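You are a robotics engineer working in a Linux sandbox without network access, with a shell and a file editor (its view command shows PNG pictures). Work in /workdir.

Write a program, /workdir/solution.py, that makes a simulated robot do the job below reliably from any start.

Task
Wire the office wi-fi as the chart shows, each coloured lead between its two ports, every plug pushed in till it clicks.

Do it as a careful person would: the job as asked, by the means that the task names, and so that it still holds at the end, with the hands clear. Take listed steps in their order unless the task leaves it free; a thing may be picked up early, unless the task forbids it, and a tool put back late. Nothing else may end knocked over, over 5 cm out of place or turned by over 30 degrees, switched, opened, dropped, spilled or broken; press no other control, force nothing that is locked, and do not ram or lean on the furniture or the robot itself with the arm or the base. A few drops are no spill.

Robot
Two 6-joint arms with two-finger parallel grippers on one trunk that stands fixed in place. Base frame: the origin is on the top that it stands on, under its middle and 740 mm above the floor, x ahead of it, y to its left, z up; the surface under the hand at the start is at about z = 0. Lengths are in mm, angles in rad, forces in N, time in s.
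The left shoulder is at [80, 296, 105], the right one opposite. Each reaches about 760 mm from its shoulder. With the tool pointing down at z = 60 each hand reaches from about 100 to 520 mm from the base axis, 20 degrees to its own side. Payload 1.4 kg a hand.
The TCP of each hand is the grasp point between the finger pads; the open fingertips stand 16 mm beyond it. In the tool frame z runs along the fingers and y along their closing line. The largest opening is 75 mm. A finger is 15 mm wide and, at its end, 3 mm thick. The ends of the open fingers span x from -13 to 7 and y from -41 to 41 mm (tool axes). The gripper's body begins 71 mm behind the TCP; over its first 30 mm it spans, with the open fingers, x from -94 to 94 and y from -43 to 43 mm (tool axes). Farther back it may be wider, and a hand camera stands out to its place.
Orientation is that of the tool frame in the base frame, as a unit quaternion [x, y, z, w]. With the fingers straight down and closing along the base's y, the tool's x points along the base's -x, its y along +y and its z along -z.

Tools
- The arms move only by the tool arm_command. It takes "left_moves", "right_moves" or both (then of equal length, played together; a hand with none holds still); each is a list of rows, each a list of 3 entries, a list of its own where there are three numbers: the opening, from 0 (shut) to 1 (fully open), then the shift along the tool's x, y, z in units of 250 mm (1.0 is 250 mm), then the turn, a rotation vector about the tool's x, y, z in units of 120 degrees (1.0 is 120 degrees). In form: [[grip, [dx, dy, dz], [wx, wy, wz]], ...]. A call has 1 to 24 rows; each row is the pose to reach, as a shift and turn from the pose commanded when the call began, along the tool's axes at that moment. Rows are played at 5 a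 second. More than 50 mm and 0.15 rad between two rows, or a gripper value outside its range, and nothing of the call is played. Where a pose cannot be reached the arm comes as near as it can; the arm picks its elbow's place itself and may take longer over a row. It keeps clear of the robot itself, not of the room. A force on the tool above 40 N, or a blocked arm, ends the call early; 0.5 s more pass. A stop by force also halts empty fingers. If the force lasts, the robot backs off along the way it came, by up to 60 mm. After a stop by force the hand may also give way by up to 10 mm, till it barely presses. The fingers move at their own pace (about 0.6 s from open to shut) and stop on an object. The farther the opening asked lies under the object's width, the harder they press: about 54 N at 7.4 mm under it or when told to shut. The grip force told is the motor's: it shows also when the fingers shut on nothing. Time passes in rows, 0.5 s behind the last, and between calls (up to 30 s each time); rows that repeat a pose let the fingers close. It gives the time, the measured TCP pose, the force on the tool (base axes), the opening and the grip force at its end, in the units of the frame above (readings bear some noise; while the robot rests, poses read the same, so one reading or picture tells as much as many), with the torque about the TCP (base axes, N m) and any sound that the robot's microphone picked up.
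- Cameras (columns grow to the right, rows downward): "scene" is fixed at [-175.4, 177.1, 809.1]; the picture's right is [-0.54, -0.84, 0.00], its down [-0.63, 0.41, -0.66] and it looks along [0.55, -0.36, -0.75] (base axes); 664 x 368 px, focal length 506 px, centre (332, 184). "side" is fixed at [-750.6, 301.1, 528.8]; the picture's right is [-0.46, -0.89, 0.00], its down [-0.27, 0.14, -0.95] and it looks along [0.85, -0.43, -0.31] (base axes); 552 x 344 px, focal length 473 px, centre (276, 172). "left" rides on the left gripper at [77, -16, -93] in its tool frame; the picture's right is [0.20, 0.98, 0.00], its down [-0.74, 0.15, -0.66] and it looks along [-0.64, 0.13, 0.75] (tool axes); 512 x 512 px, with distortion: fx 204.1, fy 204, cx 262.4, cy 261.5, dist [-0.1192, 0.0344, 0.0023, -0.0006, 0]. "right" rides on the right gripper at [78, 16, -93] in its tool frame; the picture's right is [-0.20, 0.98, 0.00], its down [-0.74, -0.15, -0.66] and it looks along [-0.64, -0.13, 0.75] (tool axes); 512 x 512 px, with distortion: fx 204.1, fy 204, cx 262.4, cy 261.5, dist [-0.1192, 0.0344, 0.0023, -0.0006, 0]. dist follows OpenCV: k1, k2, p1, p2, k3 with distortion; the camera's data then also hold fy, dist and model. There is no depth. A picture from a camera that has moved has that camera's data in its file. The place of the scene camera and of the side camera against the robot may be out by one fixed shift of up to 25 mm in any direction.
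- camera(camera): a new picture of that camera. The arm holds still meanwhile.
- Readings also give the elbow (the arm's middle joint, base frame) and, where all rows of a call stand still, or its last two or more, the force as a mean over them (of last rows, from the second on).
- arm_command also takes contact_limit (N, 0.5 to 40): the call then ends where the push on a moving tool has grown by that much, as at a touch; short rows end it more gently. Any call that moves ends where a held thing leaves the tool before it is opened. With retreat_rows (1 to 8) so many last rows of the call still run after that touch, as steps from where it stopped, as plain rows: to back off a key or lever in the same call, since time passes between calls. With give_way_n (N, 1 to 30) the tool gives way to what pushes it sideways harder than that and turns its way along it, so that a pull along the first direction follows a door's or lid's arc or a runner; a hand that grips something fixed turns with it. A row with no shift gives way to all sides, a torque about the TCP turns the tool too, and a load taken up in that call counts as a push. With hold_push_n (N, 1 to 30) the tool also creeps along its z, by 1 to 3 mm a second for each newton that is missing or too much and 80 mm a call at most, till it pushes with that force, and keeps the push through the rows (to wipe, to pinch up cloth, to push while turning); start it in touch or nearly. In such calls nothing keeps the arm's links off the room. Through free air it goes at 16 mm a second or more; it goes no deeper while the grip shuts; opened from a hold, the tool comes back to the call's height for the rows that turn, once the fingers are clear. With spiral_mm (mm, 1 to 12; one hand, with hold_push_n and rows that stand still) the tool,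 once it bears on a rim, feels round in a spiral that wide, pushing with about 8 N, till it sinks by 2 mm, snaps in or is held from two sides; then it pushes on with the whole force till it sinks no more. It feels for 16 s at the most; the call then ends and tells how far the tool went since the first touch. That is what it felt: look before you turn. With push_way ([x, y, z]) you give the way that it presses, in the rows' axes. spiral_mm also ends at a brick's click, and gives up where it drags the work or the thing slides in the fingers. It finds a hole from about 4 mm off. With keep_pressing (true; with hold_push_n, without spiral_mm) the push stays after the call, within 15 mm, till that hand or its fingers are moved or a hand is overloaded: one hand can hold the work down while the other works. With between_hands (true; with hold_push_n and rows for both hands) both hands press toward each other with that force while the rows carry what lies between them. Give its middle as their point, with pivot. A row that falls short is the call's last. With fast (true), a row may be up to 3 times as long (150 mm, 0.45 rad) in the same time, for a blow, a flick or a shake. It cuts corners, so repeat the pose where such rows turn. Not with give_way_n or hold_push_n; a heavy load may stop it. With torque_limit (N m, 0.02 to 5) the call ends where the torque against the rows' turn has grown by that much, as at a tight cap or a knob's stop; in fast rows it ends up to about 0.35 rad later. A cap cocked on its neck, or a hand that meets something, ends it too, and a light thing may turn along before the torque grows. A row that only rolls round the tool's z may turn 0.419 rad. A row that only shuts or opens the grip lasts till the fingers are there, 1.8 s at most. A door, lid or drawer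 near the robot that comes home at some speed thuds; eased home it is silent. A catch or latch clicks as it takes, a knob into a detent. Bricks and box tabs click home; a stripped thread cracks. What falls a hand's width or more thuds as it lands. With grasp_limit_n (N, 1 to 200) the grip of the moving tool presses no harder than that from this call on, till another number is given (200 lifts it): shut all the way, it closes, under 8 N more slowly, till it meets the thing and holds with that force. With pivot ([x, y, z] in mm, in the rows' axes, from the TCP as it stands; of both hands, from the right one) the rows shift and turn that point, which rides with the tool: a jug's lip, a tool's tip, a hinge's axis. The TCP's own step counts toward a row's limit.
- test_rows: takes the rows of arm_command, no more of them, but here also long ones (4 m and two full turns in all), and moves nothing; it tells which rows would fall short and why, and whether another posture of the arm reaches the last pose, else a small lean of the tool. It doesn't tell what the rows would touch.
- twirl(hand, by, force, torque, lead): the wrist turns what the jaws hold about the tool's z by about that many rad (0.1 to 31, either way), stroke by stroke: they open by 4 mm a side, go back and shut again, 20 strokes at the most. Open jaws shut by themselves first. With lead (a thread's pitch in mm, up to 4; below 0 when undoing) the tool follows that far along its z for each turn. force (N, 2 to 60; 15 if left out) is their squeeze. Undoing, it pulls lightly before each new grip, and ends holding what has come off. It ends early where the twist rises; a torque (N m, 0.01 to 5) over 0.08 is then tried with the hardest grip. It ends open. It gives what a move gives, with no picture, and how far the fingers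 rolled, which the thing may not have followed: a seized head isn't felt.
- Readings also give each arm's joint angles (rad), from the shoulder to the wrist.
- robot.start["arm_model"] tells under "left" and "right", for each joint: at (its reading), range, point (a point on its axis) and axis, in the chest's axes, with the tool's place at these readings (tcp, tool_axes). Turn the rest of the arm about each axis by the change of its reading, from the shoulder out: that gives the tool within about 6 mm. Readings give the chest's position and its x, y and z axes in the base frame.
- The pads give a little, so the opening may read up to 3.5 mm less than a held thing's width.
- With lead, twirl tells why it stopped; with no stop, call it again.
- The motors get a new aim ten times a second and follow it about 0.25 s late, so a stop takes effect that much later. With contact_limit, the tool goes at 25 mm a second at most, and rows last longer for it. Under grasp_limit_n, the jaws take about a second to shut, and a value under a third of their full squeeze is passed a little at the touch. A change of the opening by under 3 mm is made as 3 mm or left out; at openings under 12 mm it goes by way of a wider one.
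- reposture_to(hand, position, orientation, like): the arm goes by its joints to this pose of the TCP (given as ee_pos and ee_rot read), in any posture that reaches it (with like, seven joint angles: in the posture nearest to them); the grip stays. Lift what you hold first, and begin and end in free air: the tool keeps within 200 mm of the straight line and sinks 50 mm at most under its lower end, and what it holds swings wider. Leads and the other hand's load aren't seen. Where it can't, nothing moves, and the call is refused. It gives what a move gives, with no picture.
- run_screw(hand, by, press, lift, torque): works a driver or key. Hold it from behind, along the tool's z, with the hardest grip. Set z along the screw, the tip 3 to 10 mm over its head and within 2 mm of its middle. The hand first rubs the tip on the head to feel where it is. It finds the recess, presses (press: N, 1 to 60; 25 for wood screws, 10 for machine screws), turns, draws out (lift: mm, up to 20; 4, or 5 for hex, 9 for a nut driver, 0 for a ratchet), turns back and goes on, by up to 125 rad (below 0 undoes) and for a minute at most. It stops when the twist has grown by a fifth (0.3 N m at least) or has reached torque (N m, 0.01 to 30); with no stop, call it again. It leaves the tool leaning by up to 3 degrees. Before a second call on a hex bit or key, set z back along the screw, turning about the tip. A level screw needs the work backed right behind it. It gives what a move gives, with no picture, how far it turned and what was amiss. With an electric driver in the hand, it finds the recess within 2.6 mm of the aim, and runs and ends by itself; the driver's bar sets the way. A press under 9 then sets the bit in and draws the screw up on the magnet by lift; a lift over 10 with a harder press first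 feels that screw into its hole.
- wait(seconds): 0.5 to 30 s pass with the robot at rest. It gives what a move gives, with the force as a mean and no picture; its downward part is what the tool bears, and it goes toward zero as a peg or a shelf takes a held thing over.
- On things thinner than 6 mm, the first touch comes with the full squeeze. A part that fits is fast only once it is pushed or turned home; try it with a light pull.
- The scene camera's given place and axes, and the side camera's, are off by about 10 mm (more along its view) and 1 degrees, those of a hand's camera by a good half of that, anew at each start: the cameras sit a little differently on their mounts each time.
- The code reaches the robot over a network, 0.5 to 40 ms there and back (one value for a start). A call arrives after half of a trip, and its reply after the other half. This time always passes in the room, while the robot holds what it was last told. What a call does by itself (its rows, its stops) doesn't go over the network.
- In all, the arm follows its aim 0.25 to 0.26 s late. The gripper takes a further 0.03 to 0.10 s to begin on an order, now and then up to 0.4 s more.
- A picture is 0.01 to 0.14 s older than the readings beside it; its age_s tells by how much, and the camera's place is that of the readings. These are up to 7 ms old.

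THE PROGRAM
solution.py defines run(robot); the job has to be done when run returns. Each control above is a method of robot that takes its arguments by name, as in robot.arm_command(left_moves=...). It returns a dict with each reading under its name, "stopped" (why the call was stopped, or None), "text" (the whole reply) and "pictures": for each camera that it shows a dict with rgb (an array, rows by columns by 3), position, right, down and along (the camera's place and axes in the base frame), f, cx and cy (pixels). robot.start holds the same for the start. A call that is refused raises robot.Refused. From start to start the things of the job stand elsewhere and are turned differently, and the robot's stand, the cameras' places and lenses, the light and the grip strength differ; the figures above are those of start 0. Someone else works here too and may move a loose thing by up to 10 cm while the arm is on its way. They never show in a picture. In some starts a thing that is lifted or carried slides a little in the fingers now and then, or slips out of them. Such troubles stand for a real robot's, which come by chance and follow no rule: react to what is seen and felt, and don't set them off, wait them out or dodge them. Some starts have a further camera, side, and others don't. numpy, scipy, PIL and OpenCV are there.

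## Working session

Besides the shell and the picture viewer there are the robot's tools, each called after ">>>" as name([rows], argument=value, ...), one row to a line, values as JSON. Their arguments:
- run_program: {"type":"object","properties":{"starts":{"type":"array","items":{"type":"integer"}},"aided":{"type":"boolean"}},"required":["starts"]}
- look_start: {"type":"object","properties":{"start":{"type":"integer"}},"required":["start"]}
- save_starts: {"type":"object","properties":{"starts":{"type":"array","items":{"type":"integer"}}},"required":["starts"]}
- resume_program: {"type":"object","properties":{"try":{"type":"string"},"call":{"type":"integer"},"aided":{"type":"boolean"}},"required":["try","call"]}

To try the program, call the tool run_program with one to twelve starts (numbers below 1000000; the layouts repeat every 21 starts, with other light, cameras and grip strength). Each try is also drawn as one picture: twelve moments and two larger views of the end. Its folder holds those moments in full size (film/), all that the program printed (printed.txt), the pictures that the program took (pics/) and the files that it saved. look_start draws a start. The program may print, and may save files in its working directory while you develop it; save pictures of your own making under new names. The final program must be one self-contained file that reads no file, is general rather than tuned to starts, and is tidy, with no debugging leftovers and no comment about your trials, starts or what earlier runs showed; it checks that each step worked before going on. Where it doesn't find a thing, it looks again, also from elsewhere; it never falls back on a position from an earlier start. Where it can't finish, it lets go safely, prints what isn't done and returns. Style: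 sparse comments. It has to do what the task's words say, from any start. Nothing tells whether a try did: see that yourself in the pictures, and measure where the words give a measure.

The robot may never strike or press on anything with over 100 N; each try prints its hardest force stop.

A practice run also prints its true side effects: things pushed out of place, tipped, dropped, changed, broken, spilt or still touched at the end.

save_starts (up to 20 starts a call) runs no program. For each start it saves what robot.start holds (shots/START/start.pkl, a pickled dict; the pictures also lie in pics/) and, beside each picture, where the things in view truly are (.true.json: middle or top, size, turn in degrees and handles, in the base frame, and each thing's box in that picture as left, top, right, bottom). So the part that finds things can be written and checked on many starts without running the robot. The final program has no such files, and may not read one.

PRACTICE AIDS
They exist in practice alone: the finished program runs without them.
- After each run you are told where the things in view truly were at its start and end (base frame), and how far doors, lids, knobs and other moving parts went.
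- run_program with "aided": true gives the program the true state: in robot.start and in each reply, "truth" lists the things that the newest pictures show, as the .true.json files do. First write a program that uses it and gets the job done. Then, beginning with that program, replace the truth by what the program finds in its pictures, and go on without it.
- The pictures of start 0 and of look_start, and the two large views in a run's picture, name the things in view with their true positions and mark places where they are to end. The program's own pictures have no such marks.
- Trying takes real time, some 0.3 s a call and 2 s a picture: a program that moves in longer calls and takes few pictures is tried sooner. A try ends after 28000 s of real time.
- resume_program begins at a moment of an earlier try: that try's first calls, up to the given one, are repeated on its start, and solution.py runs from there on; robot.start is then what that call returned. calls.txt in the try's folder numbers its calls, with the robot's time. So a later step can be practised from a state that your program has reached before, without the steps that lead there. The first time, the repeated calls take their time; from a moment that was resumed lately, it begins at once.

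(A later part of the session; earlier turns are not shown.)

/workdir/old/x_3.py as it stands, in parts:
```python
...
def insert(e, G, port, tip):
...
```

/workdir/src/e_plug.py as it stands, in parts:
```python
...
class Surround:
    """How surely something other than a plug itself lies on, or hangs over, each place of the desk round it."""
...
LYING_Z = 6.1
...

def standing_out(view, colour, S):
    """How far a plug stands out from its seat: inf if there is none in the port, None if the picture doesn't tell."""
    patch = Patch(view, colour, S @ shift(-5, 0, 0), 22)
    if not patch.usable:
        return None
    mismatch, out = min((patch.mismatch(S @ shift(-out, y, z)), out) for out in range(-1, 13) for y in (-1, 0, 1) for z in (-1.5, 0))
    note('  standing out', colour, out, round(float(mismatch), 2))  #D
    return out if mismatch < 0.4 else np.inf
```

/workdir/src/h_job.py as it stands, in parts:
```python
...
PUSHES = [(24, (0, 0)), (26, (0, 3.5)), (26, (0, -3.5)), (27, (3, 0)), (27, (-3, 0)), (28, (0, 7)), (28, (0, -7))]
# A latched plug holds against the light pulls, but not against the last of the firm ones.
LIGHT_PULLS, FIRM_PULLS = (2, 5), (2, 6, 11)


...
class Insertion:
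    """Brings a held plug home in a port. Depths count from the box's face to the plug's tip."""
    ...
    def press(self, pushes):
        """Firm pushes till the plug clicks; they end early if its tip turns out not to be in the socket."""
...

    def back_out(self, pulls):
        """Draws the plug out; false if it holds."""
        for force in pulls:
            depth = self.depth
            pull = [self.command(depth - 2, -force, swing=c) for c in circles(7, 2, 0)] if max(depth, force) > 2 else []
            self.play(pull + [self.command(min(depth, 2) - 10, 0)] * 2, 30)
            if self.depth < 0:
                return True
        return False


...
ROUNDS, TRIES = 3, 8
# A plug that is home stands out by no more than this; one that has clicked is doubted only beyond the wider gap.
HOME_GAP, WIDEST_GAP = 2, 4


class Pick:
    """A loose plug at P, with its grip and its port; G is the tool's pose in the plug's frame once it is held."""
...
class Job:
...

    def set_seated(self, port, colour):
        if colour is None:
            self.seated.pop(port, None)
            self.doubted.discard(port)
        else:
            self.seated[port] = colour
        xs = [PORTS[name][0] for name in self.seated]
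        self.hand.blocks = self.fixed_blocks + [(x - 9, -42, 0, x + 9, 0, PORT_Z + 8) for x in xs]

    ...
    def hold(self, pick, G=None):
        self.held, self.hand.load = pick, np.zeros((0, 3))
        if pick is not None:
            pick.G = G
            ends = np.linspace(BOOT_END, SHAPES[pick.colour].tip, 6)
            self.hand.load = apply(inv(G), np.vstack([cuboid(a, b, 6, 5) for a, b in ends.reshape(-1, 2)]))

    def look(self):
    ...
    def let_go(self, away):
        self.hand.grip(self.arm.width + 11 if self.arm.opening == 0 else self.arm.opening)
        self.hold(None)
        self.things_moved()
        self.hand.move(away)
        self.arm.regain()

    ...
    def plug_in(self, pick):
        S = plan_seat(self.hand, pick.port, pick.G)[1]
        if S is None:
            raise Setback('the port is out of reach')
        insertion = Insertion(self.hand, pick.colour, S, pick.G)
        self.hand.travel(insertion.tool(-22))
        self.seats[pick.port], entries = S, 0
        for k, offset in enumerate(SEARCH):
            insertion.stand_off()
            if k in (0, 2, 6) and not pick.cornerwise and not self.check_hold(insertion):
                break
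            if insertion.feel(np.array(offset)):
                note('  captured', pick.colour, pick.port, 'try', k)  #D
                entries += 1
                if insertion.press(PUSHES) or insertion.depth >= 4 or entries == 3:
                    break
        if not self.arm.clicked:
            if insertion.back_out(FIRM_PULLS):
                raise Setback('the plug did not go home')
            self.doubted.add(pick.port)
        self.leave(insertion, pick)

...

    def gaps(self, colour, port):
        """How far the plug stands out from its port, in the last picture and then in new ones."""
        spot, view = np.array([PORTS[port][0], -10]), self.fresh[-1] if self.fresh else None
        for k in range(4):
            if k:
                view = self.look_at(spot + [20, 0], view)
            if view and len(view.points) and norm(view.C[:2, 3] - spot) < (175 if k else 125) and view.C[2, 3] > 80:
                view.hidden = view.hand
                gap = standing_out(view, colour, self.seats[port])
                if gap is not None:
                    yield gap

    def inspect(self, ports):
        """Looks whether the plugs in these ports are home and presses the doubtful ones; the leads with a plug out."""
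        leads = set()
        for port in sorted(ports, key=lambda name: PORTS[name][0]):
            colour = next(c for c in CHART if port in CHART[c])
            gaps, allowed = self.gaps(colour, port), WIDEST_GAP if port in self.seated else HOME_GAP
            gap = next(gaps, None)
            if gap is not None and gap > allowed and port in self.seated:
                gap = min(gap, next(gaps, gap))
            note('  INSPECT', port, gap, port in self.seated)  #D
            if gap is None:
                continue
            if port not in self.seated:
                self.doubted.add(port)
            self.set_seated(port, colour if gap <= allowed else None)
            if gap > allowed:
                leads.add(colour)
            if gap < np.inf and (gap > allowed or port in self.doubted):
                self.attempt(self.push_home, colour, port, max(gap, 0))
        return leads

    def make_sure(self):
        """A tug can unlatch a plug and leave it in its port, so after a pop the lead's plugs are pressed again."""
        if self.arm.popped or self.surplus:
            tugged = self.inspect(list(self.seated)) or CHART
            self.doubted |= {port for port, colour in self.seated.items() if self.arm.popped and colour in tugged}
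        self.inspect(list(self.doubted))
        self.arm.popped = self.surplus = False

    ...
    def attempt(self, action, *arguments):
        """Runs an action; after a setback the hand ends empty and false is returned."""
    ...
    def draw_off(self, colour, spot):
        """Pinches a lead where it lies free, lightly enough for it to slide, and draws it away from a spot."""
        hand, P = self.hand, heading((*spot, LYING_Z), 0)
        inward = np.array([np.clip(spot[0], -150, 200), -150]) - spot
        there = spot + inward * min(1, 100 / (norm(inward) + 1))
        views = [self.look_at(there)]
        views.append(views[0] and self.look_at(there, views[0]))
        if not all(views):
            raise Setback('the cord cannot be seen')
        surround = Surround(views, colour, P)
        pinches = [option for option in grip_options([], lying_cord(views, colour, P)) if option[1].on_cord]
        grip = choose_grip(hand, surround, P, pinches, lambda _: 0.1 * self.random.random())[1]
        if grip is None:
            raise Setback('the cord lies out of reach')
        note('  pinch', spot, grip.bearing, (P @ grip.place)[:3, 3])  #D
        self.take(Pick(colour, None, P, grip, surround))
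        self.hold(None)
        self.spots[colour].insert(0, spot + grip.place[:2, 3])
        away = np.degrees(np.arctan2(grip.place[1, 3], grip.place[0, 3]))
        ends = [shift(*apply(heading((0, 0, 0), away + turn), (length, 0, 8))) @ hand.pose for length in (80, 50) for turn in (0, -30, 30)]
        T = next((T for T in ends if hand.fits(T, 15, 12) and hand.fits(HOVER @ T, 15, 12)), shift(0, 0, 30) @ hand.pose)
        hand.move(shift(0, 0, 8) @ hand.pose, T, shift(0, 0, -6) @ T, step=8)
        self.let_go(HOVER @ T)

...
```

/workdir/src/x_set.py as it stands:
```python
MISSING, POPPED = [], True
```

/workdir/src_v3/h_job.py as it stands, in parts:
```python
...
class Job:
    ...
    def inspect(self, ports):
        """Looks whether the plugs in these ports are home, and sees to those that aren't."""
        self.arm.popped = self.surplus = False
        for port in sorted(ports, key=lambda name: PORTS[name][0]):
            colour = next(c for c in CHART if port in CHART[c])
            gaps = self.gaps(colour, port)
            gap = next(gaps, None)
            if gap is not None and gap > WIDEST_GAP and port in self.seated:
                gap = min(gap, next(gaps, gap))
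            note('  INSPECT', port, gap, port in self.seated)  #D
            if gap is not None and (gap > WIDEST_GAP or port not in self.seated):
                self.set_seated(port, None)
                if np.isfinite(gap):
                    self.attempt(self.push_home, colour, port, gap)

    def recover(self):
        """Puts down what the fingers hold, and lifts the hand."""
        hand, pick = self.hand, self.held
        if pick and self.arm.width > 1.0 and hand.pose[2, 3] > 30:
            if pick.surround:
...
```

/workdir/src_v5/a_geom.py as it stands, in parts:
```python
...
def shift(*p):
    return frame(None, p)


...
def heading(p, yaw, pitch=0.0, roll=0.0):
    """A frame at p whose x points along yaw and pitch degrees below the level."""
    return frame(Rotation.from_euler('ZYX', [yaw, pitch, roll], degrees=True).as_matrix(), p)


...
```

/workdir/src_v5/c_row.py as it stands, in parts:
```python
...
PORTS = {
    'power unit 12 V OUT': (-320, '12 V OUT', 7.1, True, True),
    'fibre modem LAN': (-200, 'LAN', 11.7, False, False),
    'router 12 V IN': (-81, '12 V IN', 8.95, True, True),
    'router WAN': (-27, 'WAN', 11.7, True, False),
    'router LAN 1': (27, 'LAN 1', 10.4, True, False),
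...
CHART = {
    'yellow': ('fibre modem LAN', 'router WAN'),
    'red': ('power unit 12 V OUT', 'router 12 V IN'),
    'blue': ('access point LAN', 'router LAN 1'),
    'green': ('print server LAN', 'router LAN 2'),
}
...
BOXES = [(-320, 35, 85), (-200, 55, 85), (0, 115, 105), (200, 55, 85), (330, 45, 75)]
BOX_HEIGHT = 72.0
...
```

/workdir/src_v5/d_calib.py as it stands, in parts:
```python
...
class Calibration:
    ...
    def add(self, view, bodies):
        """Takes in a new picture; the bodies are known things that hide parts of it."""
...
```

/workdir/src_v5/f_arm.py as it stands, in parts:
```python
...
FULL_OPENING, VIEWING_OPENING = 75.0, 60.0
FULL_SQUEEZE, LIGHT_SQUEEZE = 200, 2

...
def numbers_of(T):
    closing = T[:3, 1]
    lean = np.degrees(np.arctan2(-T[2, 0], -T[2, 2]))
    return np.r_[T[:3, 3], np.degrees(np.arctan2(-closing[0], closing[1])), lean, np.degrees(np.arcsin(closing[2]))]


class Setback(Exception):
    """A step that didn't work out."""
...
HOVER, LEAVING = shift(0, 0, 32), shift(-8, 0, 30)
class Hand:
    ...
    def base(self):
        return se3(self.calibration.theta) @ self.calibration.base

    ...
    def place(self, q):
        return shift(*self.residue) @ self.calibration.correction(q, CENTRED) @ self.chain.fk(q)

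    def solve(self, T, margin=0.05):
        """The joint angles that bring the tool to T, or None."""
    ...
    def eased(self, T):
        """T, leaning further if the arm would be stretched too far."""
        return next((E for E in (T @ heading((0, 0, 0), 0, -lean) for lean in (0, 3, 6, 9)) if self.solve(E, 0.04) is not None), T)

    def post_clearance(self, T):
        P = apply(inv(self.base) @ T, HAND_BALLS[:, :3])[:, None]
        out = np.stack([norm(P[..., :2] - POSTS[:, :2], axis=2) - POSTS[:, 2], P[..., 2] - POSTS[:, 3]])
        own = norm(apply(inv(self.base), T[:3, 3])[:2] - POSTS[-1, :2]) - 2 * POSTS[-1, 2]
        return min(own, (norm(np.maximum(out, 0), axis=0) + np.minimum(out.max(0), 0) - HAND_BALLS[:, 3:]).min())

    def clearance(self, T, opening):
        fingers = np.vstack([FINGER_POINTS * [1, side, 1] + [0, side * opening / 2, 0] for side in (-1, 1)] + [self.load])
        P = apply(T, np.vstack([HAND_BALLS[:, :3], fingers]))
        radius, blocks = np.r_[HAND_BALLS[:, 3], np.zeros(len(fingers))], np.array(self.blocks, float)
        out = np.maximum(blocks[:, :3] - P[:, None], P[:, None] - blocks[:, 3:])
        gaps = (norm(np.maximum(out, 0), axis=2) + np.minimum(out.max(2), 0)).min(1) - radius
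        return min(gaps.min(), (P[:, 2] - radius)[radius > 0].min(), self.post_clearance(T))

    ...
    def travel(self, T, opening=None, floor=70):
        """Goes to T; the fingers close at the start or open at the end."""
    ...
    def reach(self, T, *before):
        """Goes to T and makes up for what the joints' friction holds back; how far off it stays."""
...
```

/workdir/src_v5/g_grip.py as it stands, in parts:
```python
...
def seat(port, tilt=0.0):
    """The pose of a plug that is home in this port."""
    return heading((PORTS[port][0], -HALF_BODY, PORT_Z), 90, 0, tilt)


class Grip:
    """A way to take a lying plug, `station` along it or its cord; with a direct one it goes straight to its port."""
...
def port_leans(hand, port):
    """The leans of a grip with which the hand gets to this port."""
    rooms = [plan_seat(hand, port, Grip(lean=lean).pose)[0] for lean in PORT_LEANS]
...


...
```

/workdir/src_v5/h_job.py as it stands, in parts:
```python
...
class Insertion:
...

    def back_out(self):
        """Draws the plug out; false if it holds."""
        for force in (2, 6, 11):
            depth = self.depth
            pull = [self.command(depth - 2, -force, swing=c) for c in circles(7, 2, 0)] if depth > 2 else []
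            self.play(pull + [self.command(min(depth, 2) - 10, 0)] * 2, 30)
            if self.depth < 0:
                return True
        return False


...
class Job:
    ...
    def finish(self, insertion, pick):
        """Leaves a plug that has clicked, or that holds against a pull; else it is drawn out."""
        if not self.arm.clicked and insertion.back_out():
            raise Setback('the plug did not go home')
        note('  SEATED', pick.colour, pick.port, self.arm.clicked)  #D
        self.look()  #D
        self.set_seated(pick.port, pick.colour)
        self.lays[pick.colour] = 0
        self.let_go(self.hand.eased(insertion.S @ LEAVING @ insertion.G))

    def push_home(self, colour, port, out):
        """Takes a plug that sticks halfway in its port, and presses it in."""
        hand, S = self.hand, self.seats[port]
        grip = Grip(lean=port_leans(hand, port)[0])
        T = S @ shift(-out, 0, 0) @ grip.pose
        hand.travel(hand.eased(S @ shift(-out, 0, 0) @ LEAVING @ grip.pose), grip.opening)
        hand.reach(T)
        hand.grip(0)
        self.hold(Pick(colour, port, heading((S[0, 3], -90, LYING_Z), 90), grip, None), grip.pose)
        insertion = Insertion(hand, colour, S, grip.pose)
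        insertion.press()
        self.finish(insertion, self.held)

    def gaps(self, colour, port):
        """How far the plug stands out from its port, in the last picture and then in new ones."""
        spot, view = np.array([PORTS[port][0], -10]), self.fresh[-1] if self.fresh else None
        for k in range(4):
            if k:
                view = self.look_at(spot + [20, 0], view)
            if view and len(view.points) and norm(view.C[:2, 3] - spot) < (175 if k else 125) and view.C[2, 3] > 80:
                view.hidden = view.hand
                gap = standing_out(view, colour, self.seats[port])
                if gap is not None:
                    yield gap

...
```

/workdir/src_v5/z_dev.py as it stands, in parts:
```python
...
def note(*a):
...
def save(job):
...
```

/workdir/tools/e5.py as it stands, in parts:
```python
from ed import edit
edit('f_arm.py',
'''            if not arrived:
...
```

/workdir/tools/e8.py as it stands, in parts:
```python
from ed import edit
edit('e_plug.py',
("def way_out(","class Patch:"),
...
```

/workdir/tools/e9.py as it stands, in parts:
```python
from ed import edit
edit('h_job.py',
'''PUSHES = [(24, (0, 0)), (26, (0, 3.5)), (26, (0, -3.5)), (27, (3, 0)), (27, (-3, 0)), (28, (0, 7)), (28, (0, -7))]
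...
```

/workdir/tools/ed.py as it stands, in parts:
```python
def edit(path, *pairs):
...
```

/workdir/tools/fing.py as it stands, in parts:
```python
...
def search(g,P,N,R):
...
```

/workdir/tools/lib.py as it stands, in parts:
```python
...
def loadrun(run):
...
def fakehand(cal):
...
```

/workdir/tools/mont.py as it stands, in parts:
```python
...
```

>>> resume_program(try="019_start69", call=354)

```text
start 69: the program ran to its end; ended at 880 s after 220 calls; force stops 1, the hardest at 40 N; side effects: none; picture: runs/023_start69/film.png
truly, at the start (base frame, mm): red lead middle [189.0, -141.0, 3.0]; red plug middle [211.0, -277.0, 6.0], turned -162.0 degrees; red plug middle [247.0, -265.0, 6.0], turned -160.0 degrees; yellow lead middle [232.0, -120.0, 5.0]; yellow plug middle [297.0, -220.0, 6.0], turned -139.0 degrees; yellow plug middle [318.0, -201.0, 6.0], turned -142.0 degrees; blue lead middle [455.0, -346.0, 4.0]; blue plug middle [379.0, -254.0, 6.0], turned 32.0 degrees; blue plug middle [411.0, -235.0, 6.0], turned 29.0 degrees; green lead middle [496.0, -414.0, 3.0]; green plug middle [361.0, -378.0, 6.0], turned 66.0 degrees; green plug middle [377.0, -346.0, 7.0], turned 69.0 degrees; wiring chart middle [541.0, 17.0, 163.0], turned -45.0 degrees
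truly, at the end (base frame, mm): red lead middle [141.0, -84.0, 17.0]; red plug middle [299.0, -89.0, 37.0], turned -45.0 degrees; red plug middle [130.0, 81.0, 37.0], turned -43.0 degrees; yellow lead middle [200.0, -139.0, 20.0]; yellow plug middle [339.0, -125.0, 38.0], turned -45.0 degrees; yellow plug middle [218.0, -2.0, 38.0], turned -45.0 degrees; blue lead middle [373.0, -312.0, 19.0]; blue plug middle [376.0, -165.0, 37.0], turned -44.0 degrees; blue plug middle [500.0, -286.0, 37.0], turned -43.0 degrees; green lead middle [465.0, -302.0, 21.0]; green plug middle [415.0, -202.0, 37.0], turned -43.0 degrees; green plug middle [592.0, -378.0, 37.0], turned -44.0 degrees; wiring chart middle [541.0, 17.0, 163.0], turned -45.0 degrees
All four leads are plugged in.
```

```bash
cd /workdir/tools; python3 sm.py '023*'; grep -n -E "STEP|SETBACK|SEATED|pinch|captured|tip|INSPECT|heard|stopped" ../runs/023_start69/notes.txt | cut -c1-110 | sed 's/stopped in row.*the force.*/FORCE/; s/stopped in row.*/STOP/' | sed -n '9,90p'
```

```text
023_start69 880s FORCE p held? p POP OK p held? p POP OK p held? p held? p held? p held? [power unit 12 V OUT 4 True] [router 12 V IN 3 True] [router LAN 1 7 True] p p p p p p held? [router LAN 2 3 True] [print server LAN 3 True]
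48:[26]   INSPECT power unit 12 V OUT 1 True
58:[32]         arm 2 t 612.0 w 20.3 FORCE
61:[34]       tip [1.94 8.71 0.85] ang [ 0.07 -0.82 -0.36] trim [0. 0. 0.]
64:[35]       tip [1.58 8.39 0.53] ang [-1.77  1.64 -0.48] trim [0. 0. 0.]
67:[36]       tip [1.4  6.46 0.8 ] ang [ 0.78 -2.78 -0.35] trim [0. 0. 0.]
69:[37]       tip [1.23 5.31 1.14] ang [ 0.63 -2.55 -0.15] trim [0. 0. 0.]
70:[37]   SEATED red power unit 12 V OUT False
79:[43]   INSPECT fibre modem LAN 0 True
87:[50]         arm 18 t 639.0 w 12.9 STOP
89:[51]       tip [ 0.04 12.49 -1.57] ang [-0.2   0.01 -0.06] trim [0. 0. 0.]
91:[52]         arm 23 t 642.7 w 12.9 STOP
93:[53]       tip [ 0.32 12.82 -1.53] ang [-0.41  2.68 -0.56] trim [0. 0. 0.]
96:[54]       tip [ 0.37 10.2  -0.99] ang [-1.15 -2.91  0.45] trim [0. 0. 0.]
97:[55]         arm 11 t 648.5 w 12.9 heard: pop
98:[55]       tip [ 0.69 -9.93 -2.75] ang [-0.07  0.52 -0.17] trim [0. 0. 0.]
102:[57]       tip [ 0.93 -7.36 -1.44] ang [-0.19  0.09 -0.48] trim [0. 0. 0.]
106:[59]       tip [ 1.5   8.69 -0.7 ] ang [-0.24 -0.54 -0.65] trim [-0.01  1.01  0.71]
107:[59]   captured yellow fibre modem LAN try 0
108:[60]         arm 18 t 662.8 w 12.9 heard: snap
109:[60]       tip [ 0.87 13.8  -0.74] ang [-0.18 -0.67 -0.62] trim [-0.01  1.01  0.71]
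111:[60]   SEATED yellow fibre modem LAN True
120:[66]   INSPECT router 12 V IN 0 True
126:[71]         arm 18 t 675.5 w 10.6 STOP
128:[72]       tip [ 0.92  8.98 -0.05] ang [-0.04 -0.25 -0.12] trim [0. 0. 0.]
130:[73]         arm 23 t 679.1 w 10.6 STOP
132:[74]       tip [-0.17  9.1  -0.43] ang [-0.07  2.85  0.09] trim [0. 0. 0.]
135:[75]       tip [ 1.32  8.35 -0.29] ang [-0.32 -2.7  -0.28] trim [0. 0. 0.]
137:[76]       tip [ 1.28  7.08 -0.36] ang [ 0.16 -2.77 -0.45] trim [0. 0. 0.]
138:[76]   SEATED red router 12 V IN False
147:[82]   INSPECT router WAN 1 True
154:[88]         arm 18 t 697.6 w 12.9 STOP
156:[89]       tip [-0.26 11.6  -1.34] ang [-0.1  -0.04 -0.04] trim [0. 0. 0.]
158:[90]         arm 23 t 701.3 w 12.9 STOP
160:[91]       tip [-0.44 11.78 -1.91] ang [0.1  2.75 0.38] trim [0. 0. 0.]
162:[92]         arm 9 t 704.4 w 12.9 heard: pop
163:[92]       tip [-0.23 -3.55 -1.69] ang [ 0.03 -0.46 -0.58] trim [0. 0. 0.]
167:[94]       tip [ 0.29 -7.63 -2.44] ang [-0.12  0.27 -0.15] trim [0. 0. 0.]
171:[96]       tip [-0.57  7.65 -0.69] ang [ 0.09 -0.69  0.05] trim [0.92 0.44 1.19]
172:[96]   captured yellow router WAN try 0
173:[97]         arm 18 t 716.7 w 12.9 heard: snap STOP
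175:[98]       tip [-1.   11.76 -1.19] ang [ 0.01 -0.5   0.57] trim [0.92 0.44 1.19]
177:[98]   SEATED yellow router WAN True
186:[104]   INSPECT router LAN 1 0 True
195:[111]       tip [ 0.87 16.06 -2.01] ang [ 0.41 -1.07 -0.02] trim [0. 0. 0.]
197:[112]         arm 23 t 734.8 w 12.9 STOP
199:[113]       tip [-0.29 15.45 -3.05] ang [0.44 2.3  0.03] trim [0. 0. 0.]
202:[114]       tip [ 1.93 12.93 -2.83] ang [ 0.96 -3.12 -1.28] trim [0. 0. 0.]
204:[115]       tip [ 2.47 10.92 -2.48] ang [ 0.86 -2.99 -1.1 ] trim [0. 0. 0.]
205:[115]   SEATED blue router LAN 1 False
214:[121]   INSPECT router LAN 2 -1 True
223:[128]       tip [-0.44 14.96 -0.34] ang [ 0.33 -0.92 -0.19] trim [0. 0. 0.]
225:[129]         arm 23 t 756.6 w 12.9 STOP
227:[130]       tip [-0.61 14.18 -1.33] ang [0.55 2.16 0.2 ] trim [0. 0. 0.]
230:[131]       tip [ 1.49 11.85 -1.05] ang [ 1.7  -3.31 -1.33] trim [0. 0. 0.]
232:[132]       tip [ 1.73 11.05 -0.9 ] ang [ 1.55 -3.15 -0.98] trim [0. 0. 0.]
233:[132]   SEATED green router LAN 2 False
242:[138]   INSPECT access point LAN 0 True
251:[145]       tip [ 0.51 13.16 -2.13] ang [ 0.14 -0.6   0.19] trim [0. 0. 0.]
254:[146]       tip [-0.51 13.93 -2.15] ang [0.2  2.6  0.44] trim [0. 0. 0.]
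257:[147]       tip [ 1.96 10.47 -2.62] ang [ 1.45 -2.44 -1.56] trim [0. 0. 0.]
259:[148]       tip [ 2.65  9.05 -2.3 ] ang [ 1.67 -2.63 -1.02] trim [0. 0. 0.]
260:[148]   SEATED blue access point LAN False
269:[154]   INSPECT print server LAN 0 True
278:[161]       tip [-0.69 14.93  1.08] ang [ 0.11 -0.7   0.07] trim [0. 0. 0.]
281:[162]       tip [-0.29 14.51  0.37] ang [ 0.15  2.62 -0.04] trim [0. 0. 0.]
284:[163]       tip [ 1.36 10.34 -0.08] ang [ 1.54 -2.11 -1.09] trim [0. 0. 0.]
286:[164]       tip [2.64 8.16 0.48] ang [ 1.19 -2.51 -1.33] trim [0. 0. 0.]
287:[164]   SEATED green print server LAN False
310:[174]   INSPECT power unit 12 V OUT 4 True
317:[176]   INSPECT fibre modem LAN -1 True
322:[178]   INSPECT router 12 V IN 3 True
324:[178]   INSPECT router WAN 2 True
333:[182]   INSPECT router LAN 1 7 True
340:[187]       tip [ 0.25 14.42  0.16] ang [ 0.12 -1.32 -0.13] trim [0. 0. 0.]
342:[188]         arm 23 t 843.0 w 12.7 STOP
344:[189]       tip [ 0.7  13.37 -0.46] ang [-0.1   2.52  0.08] trim [0. 0. 0.]
346:[190]         arm 19 t 846.1 w 12.7 STOP
348:[191]       tip [ 0.09 13.64  0.18] ang [ 0.1  -3.67 -0.53] trim [0. 0. 0.]
350:[192]         arm 23 t 849.9 w 12.7 STOP
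352:[193]       tip [-1.07 13.99  0.38] ang [ 2.62 -1.29  0.05] trim [0. 0. 0.]
354:[194]         arm 23 t 853.6 w 12.7 STOP
356:[195]       tip [ 0.31 13.61  0.21] ang [-1.83 -0.85 -0.52] trim [0. 0. 0.]
```

```bash
cd /workdir/tools; cat > so3.py <<'E'
import glob,re,collections,numpy as np
rows=collections.defaultdict(list)
for f in sorted(glob.glob('/workdir/runs/01[7-9]_*/notes.txt'))+glob.glob('/workdir/runs/023*/notes.txt'):
    pend=[]
    for l in open(f):
        m=re.search(r'standing out (\w+) (\S+) (\S+)',l)
        if m: pend.append((int(m[2]),float(m[3])))
        m=re.search(r'INSPECT (.*) (\S+) (True|False)',l)
        if m:
            if m[2] not in('inf','None') and m[3]=='True': rows[m[1]].append((pend[0],f.split('/')[3]))
            pend=[]
for p,r in rows.items():
    g=np.array([x[0][0] for x in r]); mm=np.array([x[0][1] for x in r])
    print(p.ljust(20),len(r),'gaps',dict(sorted(collections.Counter(g.tolist()).items())),'mism p50 %.2f p90 %.2f'%tuple(np.percentile(mm,[50,90])),[(x[1][1:3]+x[1][9:],x[0]) for x in r if x[0][1]>0.095])
E
python3 so3.py
```

```text
power unit 12 V OUT  56 gaps {-1: 11, 0: 27, 1: 16, 2: 1, 4: 1} mism p50 0.02 p90 0.07 [('1742', (-1, 0.11)), ('1742', (-1, 0.11)), ('1742', (-1, 0.12))]
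router 12 V IN       47 gaps {-1: 15, 0: 16, 1: 9, 2: 6, 3: 1} mism p50 0.04 p90 0.06 [('1866', (2, 0.1))]
router LAN 1         52 gaps {-1: 27, 0: 16, 1: 5, 2: 3, 7: 1} mism p50 0.04 p90 0.11 [('1750', (-1, 0.12)), ('1969', (-1, 0.13)), ('1969', (-1, 0.13)), ('1969', (0, 0.12)), ('1975', (0, 0.11)), ('1976', (-1, 0.1)), ('1979', (2, 0.1)), ('2369', (-1, 0.11)), ('2369', (0, 0.1)), ('2369', (7, 0.11))]
router LAN 2         48 gaps {-1: 22, 0: 13, 1: 7, 2: 5, 3: 1} mism p50 0.06 p90 0.09 [('1863', (0, 0.11)), ('1969', (-1, 0.1)), ('1969', (0, 0.11)), ('2369', (-1, 0.1))]
access point LAN     47 gaps {-1: 13, 0: 19, 1: 15} mism p50 0.01 p90 0.02 []
print server LAN     52 gaps {-1: 6, 0: 23, 1: 19, 2: 1, 3: 2, 6: 1} mism p50 0.01 p90 0.03 []
fibre modem LAN      53 gaps {-1: 7, 0: 28, 1: 17, 2: 1} mism p50 0.02 p90 0.04 []
router WAN           50 gaps {-1: 6, 0: 10, 1: 19, 2: 12, 3: 3} mism p50 0.04 p90 0.08 [('1863', (0, 0.11))]
```

```bash
cd /workdir/tools; cat > e10.py <<'E'
from ed import edit
edit('e_plug.py',
'''    return out if mismatch < 0.4 else np.inf''','''    if mismatch > 0.4:
        return np.inf
    return max(out, HOME_GAP + 1) if mismatch > 0.105 else out''',
'''def standing_out(view, colour, S):
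    """How far a plug stands out from its seat: inf if there is none in the port, None if the picture doesn't tell."""''',
'''# A plug that is home stands out by no more than this; beyond the wider gap it no longer counts as latched.
HOME_GAP, WIDEST_GAP = 2, 4


def standing_out(view, colour, S):
    """How far a plug stands out, or askew, from its seat: inf if the port is empty, None if the picture doesn't tell."""''')
edit('h_job.py',
'''# A plug that is home stands out by no more than this; one that has clicked is doubted only beyond the wider gap.
HOME_GAP, WIDEST_GAP = 2, 4
''','',
'''# A latched plug holds against the light pulls, but not against the last of the firm ones.
LIGHT_PULLS, FIRM_PULLS = (2, 5), (2, 6, 11)
''','',
"    def back_out(self, pulls):","    def back_out(self):",
"for force in pulls:","for force in (2, 6, 11):",
("        if not self.arm.clicked:\n","    def gaps("),'''        if not self.arm.clicked and insertion.back_out():
            raise Setback('the plug did not go home')
        self.leave(insertion, pick, self.arm.clicked)

    def leave(self, insertion, pick, sure):
        note('  SEATED', pick.colour, pick.port, self.arm.clicked)  #D
        self.look()  #D
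        self.set_seated(pick.port, pick.colour, not sure)
        self.lays[pick.colour] = 0
        self.let_go(self.hand.eased(insertion.S @ LEAVING @ insertion.G))

    def push_home(self, colour, port, out):
        """Presses a plug that sits in its port. One that isn't known to be latched has to click, or is plugged in anew."""
        hand, S, latched = self.hand, self.seats[port], port in self.seated
        grip, P = Grip(lean=port_leans(hand, port)[0], opening=32), heading((S[0, 3], -70, LYING_Z), 90)
        hand.travel(hand.eased(S @ shift(-out, 0, 0) @ LEAVING @ grip.pose), grip.opening)
        self.look()
        pick = Pick(colour, port, P, grip, Surround(self.fresh[-2:], colour, P))
        if hand.reach(S @ shift(-out, 0, 0) @ grip.pose) > 7:
            raise Setback('the fingers met something on their way down')
        hand.grip(0, SLOW_SQUEEZE)
        hand.grip(0)
        self.hold(pick, grip.pose)
        insertion = Insertion(hand, colour, S, grip.pose)
        if insertion.press(PUSHES[:2] if latched else PUSHES) or latched:
            self.leave(insertion, pick, True)
        elif insertion.back_out():
            self.plug_in(pick)
        else:
            self.leave(insertion, pick, False)

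''',
("    def set_seated(","        xs = "),'''    def set_seated(self, port, colour, doubted=False):
        self.seated.pop(port, None)
        if colour is not None:
            self.seated[port] = colour
        (self.doubted.add if doubted else self.doubted.discard)(port)
''',
("            gaps, allowed =","        return leads"),'''            gaps = self.gaps(colour, port)
            gap = next(gaps, None)
            if gap is not None and gap > HOME_GAP and port in self.seated:
                gap = min(gap, next(gaps, gap))
            note('  INSPECT', port, gap, port in self.seated)  #D
            if gap is None:
                continue
            if gap > WIDEST_GAP:
                self.set_seated(port, None)
                leads.add(colour)
            if gap < np.inf and (gap > HOME_GAP or port in self.doubted or port not in self.seated):
                self.doubted.add(port)
                self.attempt(self.push_home, colour, port, max(gap, 0))
''')
edit('f_arm.py',"FULL_SQUEEZE, LIGHT_SQUEEZE = 200, 2","FULL_SQUEEZE, SLOW_SQUEEZE, LIGHT_SQUEEZE = 200, 7, 2")
E
python3 e10.py; ./build.sh z_dev.py x_resume.py x_set.py
```

```text
built 2085
```

>>> resume_program(try="019_start69", call=354)

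```text
start 69: the program ran to its end; ended at 832 s after 203 calls; force stops 2, the hardest at 40 N; side effects: none; picture: runs/024_start69/film.png
truly, at the start (base frame, mm): red lead middle [189.0, -141.0, 3.0]; red plug middle [211.0, -277.0, 6.0], turned -162.0 degrees; red plug middle [247.0, -265.0, 6.0], turned -160.0 degrees; yellow lead middle [232.0, -120.0, 5.0]; yellow plug middle [297.0, -220.0, 6.0], turned -139.0 degrees; yellow plug middle [318.0, -201.0, 6.0], turned -142.0 degrees; blue lead middle [455.0, -346.0, 4.0]; blue plug middle [379.0, -254.0, 6.0], turned 32.0 degrees; blue plug middle [411.0, -235.0, 6.0], turned 29.0 degrees; green lead middle [496.0, -414.0, 3.0]; green plug middle [361.0, -378.0, 6.0], turned 66.0 degrees; green plug middle [377.0, -346.0, 7.0], turned 69.0 degrees; wiring chart middle [541.0, 17.0, 163.0], turned -45.0 degrees
truly, at the end (base frame, mm): red lead middle [142.0, -83.0, 21.0]; red plug middle [300.0, -88.0, 39.0], turned -45.0 degrees; red plug middle [131.0, 82.0, 39.0], turned -46.0 degrees; yellow lead middle [201.0, -140.0, 22.0]; yellow plug middle [339.0, -124.0, 39.0], turned -45.0 degrees; yellow plug middle [217.0, -2.0, 39.0], turned -45.0 degrees; blue lead middle [373.0, -309.0, 22.0]; blue plug middle [378.0, -163.0, 39.0], turned -44.0 degrees; blue plug middle [500.0, -285.0, 39.0], turned -45.0 degrees; green lead middle [464.0, -300.0, 24.0]; green plug middle [416.0, -201.0, 39.0], turned -45.0 degrees; green plug middle [592.0, -376.0, 39.0], turned -45.0 degrees; wiring chart middle [541.0, 17.0, 163.0], turned -45.0 degrees
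Setback: the fingers met something on their way down.
Setback: the arm was stopped.
All four leads are plugged in.
```

```bash
cd /workdir/tools; python3 sm.py '024*'; grep -n -E "SETBACK|SEATED|INSPECT|heard|passed its|travel" ../runs/024_start69/notes.txt | cut -c1-110 | sed 's/stopped in row.*the force.*/FORCE/; s/stopped in row.*/STOP/' | sed -n '16,70p'; python3 - <<'E'
from lib import *
LOG,cal,V=loadrun('024_start69')
h=fakehand(cal)
for i,(n,kw,r) in enumerate(LOG):
    if r.get('stopped') and 'force' in str(r['stopped']):
      for j in (i-2,i-1,i):
        n,kw,r=LOG[j]
        if 'right_joint angles' not in r: continue
        q=np.array(r['right_joint angles'])[cal.chain.used]
        print(j+1,n,numbers_of(h.place(q)), r.get('right_force'), r['right_width'])
E
```

```text
024_start69 832s [router LAN 1 3 True] p held? !fingers met something on the! p held? p held? p held? p held? p held? p held? p held? FORCE !arm was stopped! FORCE p held?
63:[38]   INSPECT access point LAN 0 True
64:[38]   travel [332.71 -54.72  75.    80.55  32.    -0.  ]
68:[40]   INSPECT print server LAN 0 True
69:[40]   travel [-226.22   13.19  120.     89.91   10.      0.  ]
73:[42]   INSPECT power unit 12 V OUT 0 True
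74:[42]   travel [-289.99  -32.63   68.01   90.     33.     45.  ]
78:[45] SETBACK the fingers met something on their way down
83:[48]   travel [-196.92  -32.08   75.     86.83   20.      0.  ]
87:[50]   INSPECT fibre modem LAN -1 True
88:[50]   travel [-200.    -32.63   80.43   90.     33.      0.  ]
103:[60]   SEATED yellow fibre modem LAN False
108:[64]   travel [  8.41 -23.23  95.    81.37   0.     0.  ]
112:[66]   INSPECT router 12 V IN -1 True
113:[66]   travel [-81.   -32.63  80.43  90.    33.     0.  ]
128:[76]   SEATED red router 12 V IN False
133:[80]   travel [ 59.59 -33.86  95.    72.47   0.    -0.  ]
137:[82]   INSPECT router WAN 1 True
138:[82]   travel [-27.   -33.63  80.43  90.    33.     0.  ]
153:[92]   SEATED yellow router WAN False
158:[96]   travel [ 99.   -43.2   75.    79.35  20.    -0.  ]
162:[98]   INSPECT router LAN 1 1 True
163:[98]   travel [ 27.   -33.63  80.43  90.    33.     0.  ]
177:[107]   SEATED blue router LAN 1 False
182:[111]   travel [ 84.08 -32.18  75.    87.2   20.     0.  ]
186:[113]   INSPECT router LAN 2 -1 True
187:[113]   travel [ 81.   -32.63  80.43  90.    33.     0.  ]
201:[122]   SEATED green router LAN 2 False
206:[126]   travel [257.81 -59.17  75.    44.82  10.     0.  ]
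210:[128]   INSPECT access point LAN 0 True
211:[128]   travel [200.   -32.63  80.43  90.    33.     0.  ]
225:[137]   SEATED blue access point LAN False
230:[141]   travel [332.49 -54.61  75.    80.51  32.     0.  ]
234:[143]   INSPECT print server LAN 0 True
235:[143]   travel [330.   -33.77  79.99  90.    38.     0.  ]
249:[152]   SEATED green print server LAN False
255:[156]   travel [-257.61 -117.61   85.    165.      0.      0.  ]
259:[158]   travel [-291.55 -125.81   75.    113.26   10.      0.  ]
268:[160]   travel [-262.01  -46.99   75.     29.92   32.      0.  ]
272:[162]   INSPECT power unit 12 V OUT 0 True
275:[162]   travel [-289.99  -32.63   68.01   90.     33.     45.  ]
278:[165]         arm 4 t 786.5 w 31.7 FORCE
280:[166] SETBACK the arm was stopped
285:[169]   travel [-197.63  -32.08   75.     86.88   20.      0.  ]
289:[171]   INSPECT fibre modem LAN -1 True
290:[171]   travel [ -5.8  -20.59  95.    81.38  32.     0.  ]
294:[173]   INSPECT router 12 V IN 0 True
296:[173]   INSPECT router WAN 0 True
297:[173]   travel [101.77 -22.5   95.    79.36  32.     0.  ]
301:[175]   INSPECT router LAN 1 0 True
303:[175]   INSPECT router LAN 2 0 True
304:[175]   travel [275.66 -42.27  95.    44.82  20.     0.  ]
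308:[177]   INSPECT access point LAN 0 True
309:[177]   travel [331.95 -54.45  75.    80.5   32.     0.  ]
313:[179]   INSPECT print server LAN 0 True
314:[179]   travel [-226.64   13.35  120.     89.93   10.      0.  ]
163 arm_command [-290.03  -32.27   67.56   90.21   33.41   44.87] [0.8, 0.0, 2.3] 31.7
165 arm_command [-306.71  -27.48   51.01   90.05   33.01   45.14] [-0.7, -0.5, 0.4] 31.7
185 arm_command [-308.53  -24.98   50.83   88.45   33.05   44.83] [-4.7, -21.9, 15.6] 31.5
186 arm_command [-308.4   -25.29   50.51   88.41   32.95   44.76] [-4.8, -20.9, 15.1] 31.5
187 arm_command [-308.21  -25.82   48.38   87.62   31.94   44.71] [-0.5, 0.7, -1.1] 22.2
```

```bash
cd /workdir/tools; grep -n "passed its" ../runs/01[6-9]*/notes.txt | cut -c1-90; python3 - <<'E'
from lib import *
LOG,cal,V=loadrun('024_start69')
h=fakehand(cal); print(BOX_HEIGHT,BOXES,port_leans(h,'power unit 12 V OUT'))
for tilt in (0,25,45):
  for st in (-2,-6):
    for lean in (29,33,38):
        T=seat('power unit 12 V OUT',tilt)@Grip(station=st,lean=lean).pose
        hp=h.post_clearance(T); h2=h.post_clearance; h.post_clearance=lambda T:99
        print(tilt,st,lean,[round(h.clearance(T,o),1) for o in (11,18,22,32)],'post',round(hp,1), h.solve(T,0.03) is not None); h.post_clearance=h2
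E
```

```text
../runs/017_start42/notes.txt:1045:[537]         arm 2 t 798.5 w 11.1 stopped in row 1 (ri
../runs/018_start62/notes.txt:50:[29]         arm 13 t 54.5 w 10.8 stopped in row 8 (right
72.0 [(-320, 35, 85), (-200, 55, 85), (0, 115, 105), (200, 55, 85), (330, 45, 75)] [33, 29]
0 -2 29 [np.float64(1.7), np.float64(1.7), np.float64(1.7), np.float64(1.7)] post 3.4 True
0 -2 33 [np.float64(4.2), np.float64(4.2), np.float64(4.2), np.float64(4.2)] post -1.5 True
0 -2 38 [np.float64(7.5), np.float64(7.5), np.float64(7.5), np.float64(7.5)] post -12.3 True
0 -6 29 [np.float64(5.7), np.float64(5.7), np.float64(5.7), np.float64(5.7)] post 0.4 True
0 -6 33 [np.float64(8.2), np.float64(8.2), np.float64(8.2), np.float64(8.2)] post -2.3 True
0 -6 38 [np.float64(11.5), np.float64(11.5), np.float64(11.5), np.float64(11.5)] post -13.2 True
25 -2 29 [np.float64(-0.3), np.float64(-0.3), np.float64(-0.3), np.float64(-0.3)] post 19.6 True
25 -2 33 [np.float64(2.7), np.float64(2.7), np.float64(2.7), np.float64(2.7)] post 11.0 True
25 -2 38 [np.float64(6.6), np.float64(6.6), np.float64(6.6), np.float64(6.6)] post 0.8 True
25 -6 29 [np.float64(3.7), np.float64(3.7), np.float64(3.7), np.float64(3.7)] post 18.1 True
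25 -6 33 [np.float64(6.7), np.float64(6.7), np.float64(6.7), np.float64(6.7)] post 9.4 True
25 -6 38 [np.float64(10.6), np.float64(10.6), np.float64(10.6), np.float64(10.6)] post -0.9 True
45 -2 29 [np.float64(-1.1), np.float64(-3.2), np.float64(-4.6), np.float64(-8.1)] post 30.3 True
45 -2 33 [np.float64(0.5), np.float64(-1.9), np.float64(-2.9), np.float64(-2.9)] post 21.8 True
45 -2 38 [np.float64(4.2), np.float64(3.8), np.float64(3.8), np.float64(3.1)] post 11.7 True
45 -6 29 [np.float64(-0.7), np.float64(-3.2), np.float64(-4.2), np.float64(-4.2)] post 28.8 True
45 -6 33 [np.float64(1.2), np.float64(1.1), np.float64(1.0), np.float64(-0.3)] post 20.3 True
45 -6 38 [np.float64(8.0), np.float64(7.8), np.float64(7.4), np.float64(7.1)] post 10.1 False
```

```bash
cd /workdir/tools; python3 - <<'E'
from ed import edit
edit('h_job.py',"Grip(lean=port_leans(hand, port)[0], opening=32)","Grip(-7, port_leans(hand, port)[0], opening=30)")
E
cat > ../src/x_set.py <<'E'
def guarded(job):
    try:
        for port in PORTS:
            colour = next(c for c in CHART if port in CHART[c])
            job.seats[port] = seat(port, 45 if port == 'power unit 12 V OUT' else 0)
            job.set_seated(port, colour, port in ('power unit 12 V OUT', 'router 12 V IN', 'print server LAN'))
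        job.make_sure()
        job.attempt(job.draw_off, 'red', job.hand.base[:2, 3])
        job.attempt(job.park)
    finally:
        save(job)
E
./build.sh z_dev.py x_set.py
```

```text
built 2078
```

>>> resume_program(try="019_start69", call=354)

```text
start 69: the program ran to its end; ended at 680 s after 85 calls; force stops 0; side effects: none; picture: runs/025_start69/film.png
truly, at the start (base frame, mm): red lead middle [189.0, -141.0, 3.0]; red plug middle [211.0, -277.0, 6.0], turned -162.0 degrees; red plug middle [247.0, -265.0, 6.0], turned -160.0 degrees; yellow lead middle [232.0, -120.0, 5.0]; yellow plug middle [297.0, -220.0, 6.0], turned -139.0 degrees; yellow plug middle [318.0, -201.0, 6.0], turned -142.0 degrees; blue lead middle [455.0, -346.0, 4.0]; blue plug middle [379.0, -254.0, 6.0], turned 32.0 degrees; blue plug middle [411.0, -235.0, 6.0], turned 29.0 degrees; green lead middle [496.0, -414.0, 3.0]; green plug middle [361.0, -378.0, 6.0], turned 66.0 degrees; green plug middle [377.0, -346.0, 7.0], turned 69.0 degrees; wiring chart middle [541.0, 17.0, 163.0], turned -45.0 degrees
truly, at the end (base frame, mm): red lead middle [150.0, -92.0, 21.0]; red plug middle [300.0, -88.0, 38.0], turned -45.0 degrees; red plug middle [130.0, 79.0, 38.0], turned -41.0 degrees; yellow lead middle [201.0, -141.0, 20.0]; yellow plug middle [339.0, -124.0, 38.0], turned -47.0 degrees; yellow plug middle [217.0, -3.0, 38.0], turned -44.0 degrees; blue lead middle [376.0, -314.0, 20.0]; blue plug middle [377.0, -166.0, 38.0], turned -38.0 degrees; blue plug middle [500.0, -285.0, 38.0], turned -45.0 degrees; green lead middle [464.0, -300.0, 23.0]; green plug middle [416.0, -200.0, 38.0], turned -45.0 degrees; green plug middle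 [592.0, -376.0, 39.0], turned -46.0 degrees; wiring chart middle [541.0, 17.0, 163.0], turned -45.0 degrees
All four leads are plugged in.
```

```bash
cd /workdir/tools; python3 - <<'E'
from ed import edit
edit('h_job.py',"        self.spots[colour].insert(0, spot + grip.place[:2, 3])\n","        self.spots[colour].insert(0, spot + grip.place[:2, 3])\n        self.doubted |= set(CHART[colour]) & set(self.seated)\n",
"""            return True
        except Setback as setback:
            print(f'Setback: {setback}.')""","""            return True
        except (Setback, np.linalg.LinAlgError, cv2.error) as setback:
            print(f'Setback: {setback}.')""")
E
./build.sh z_dev.py
```

```text
built 2068
```

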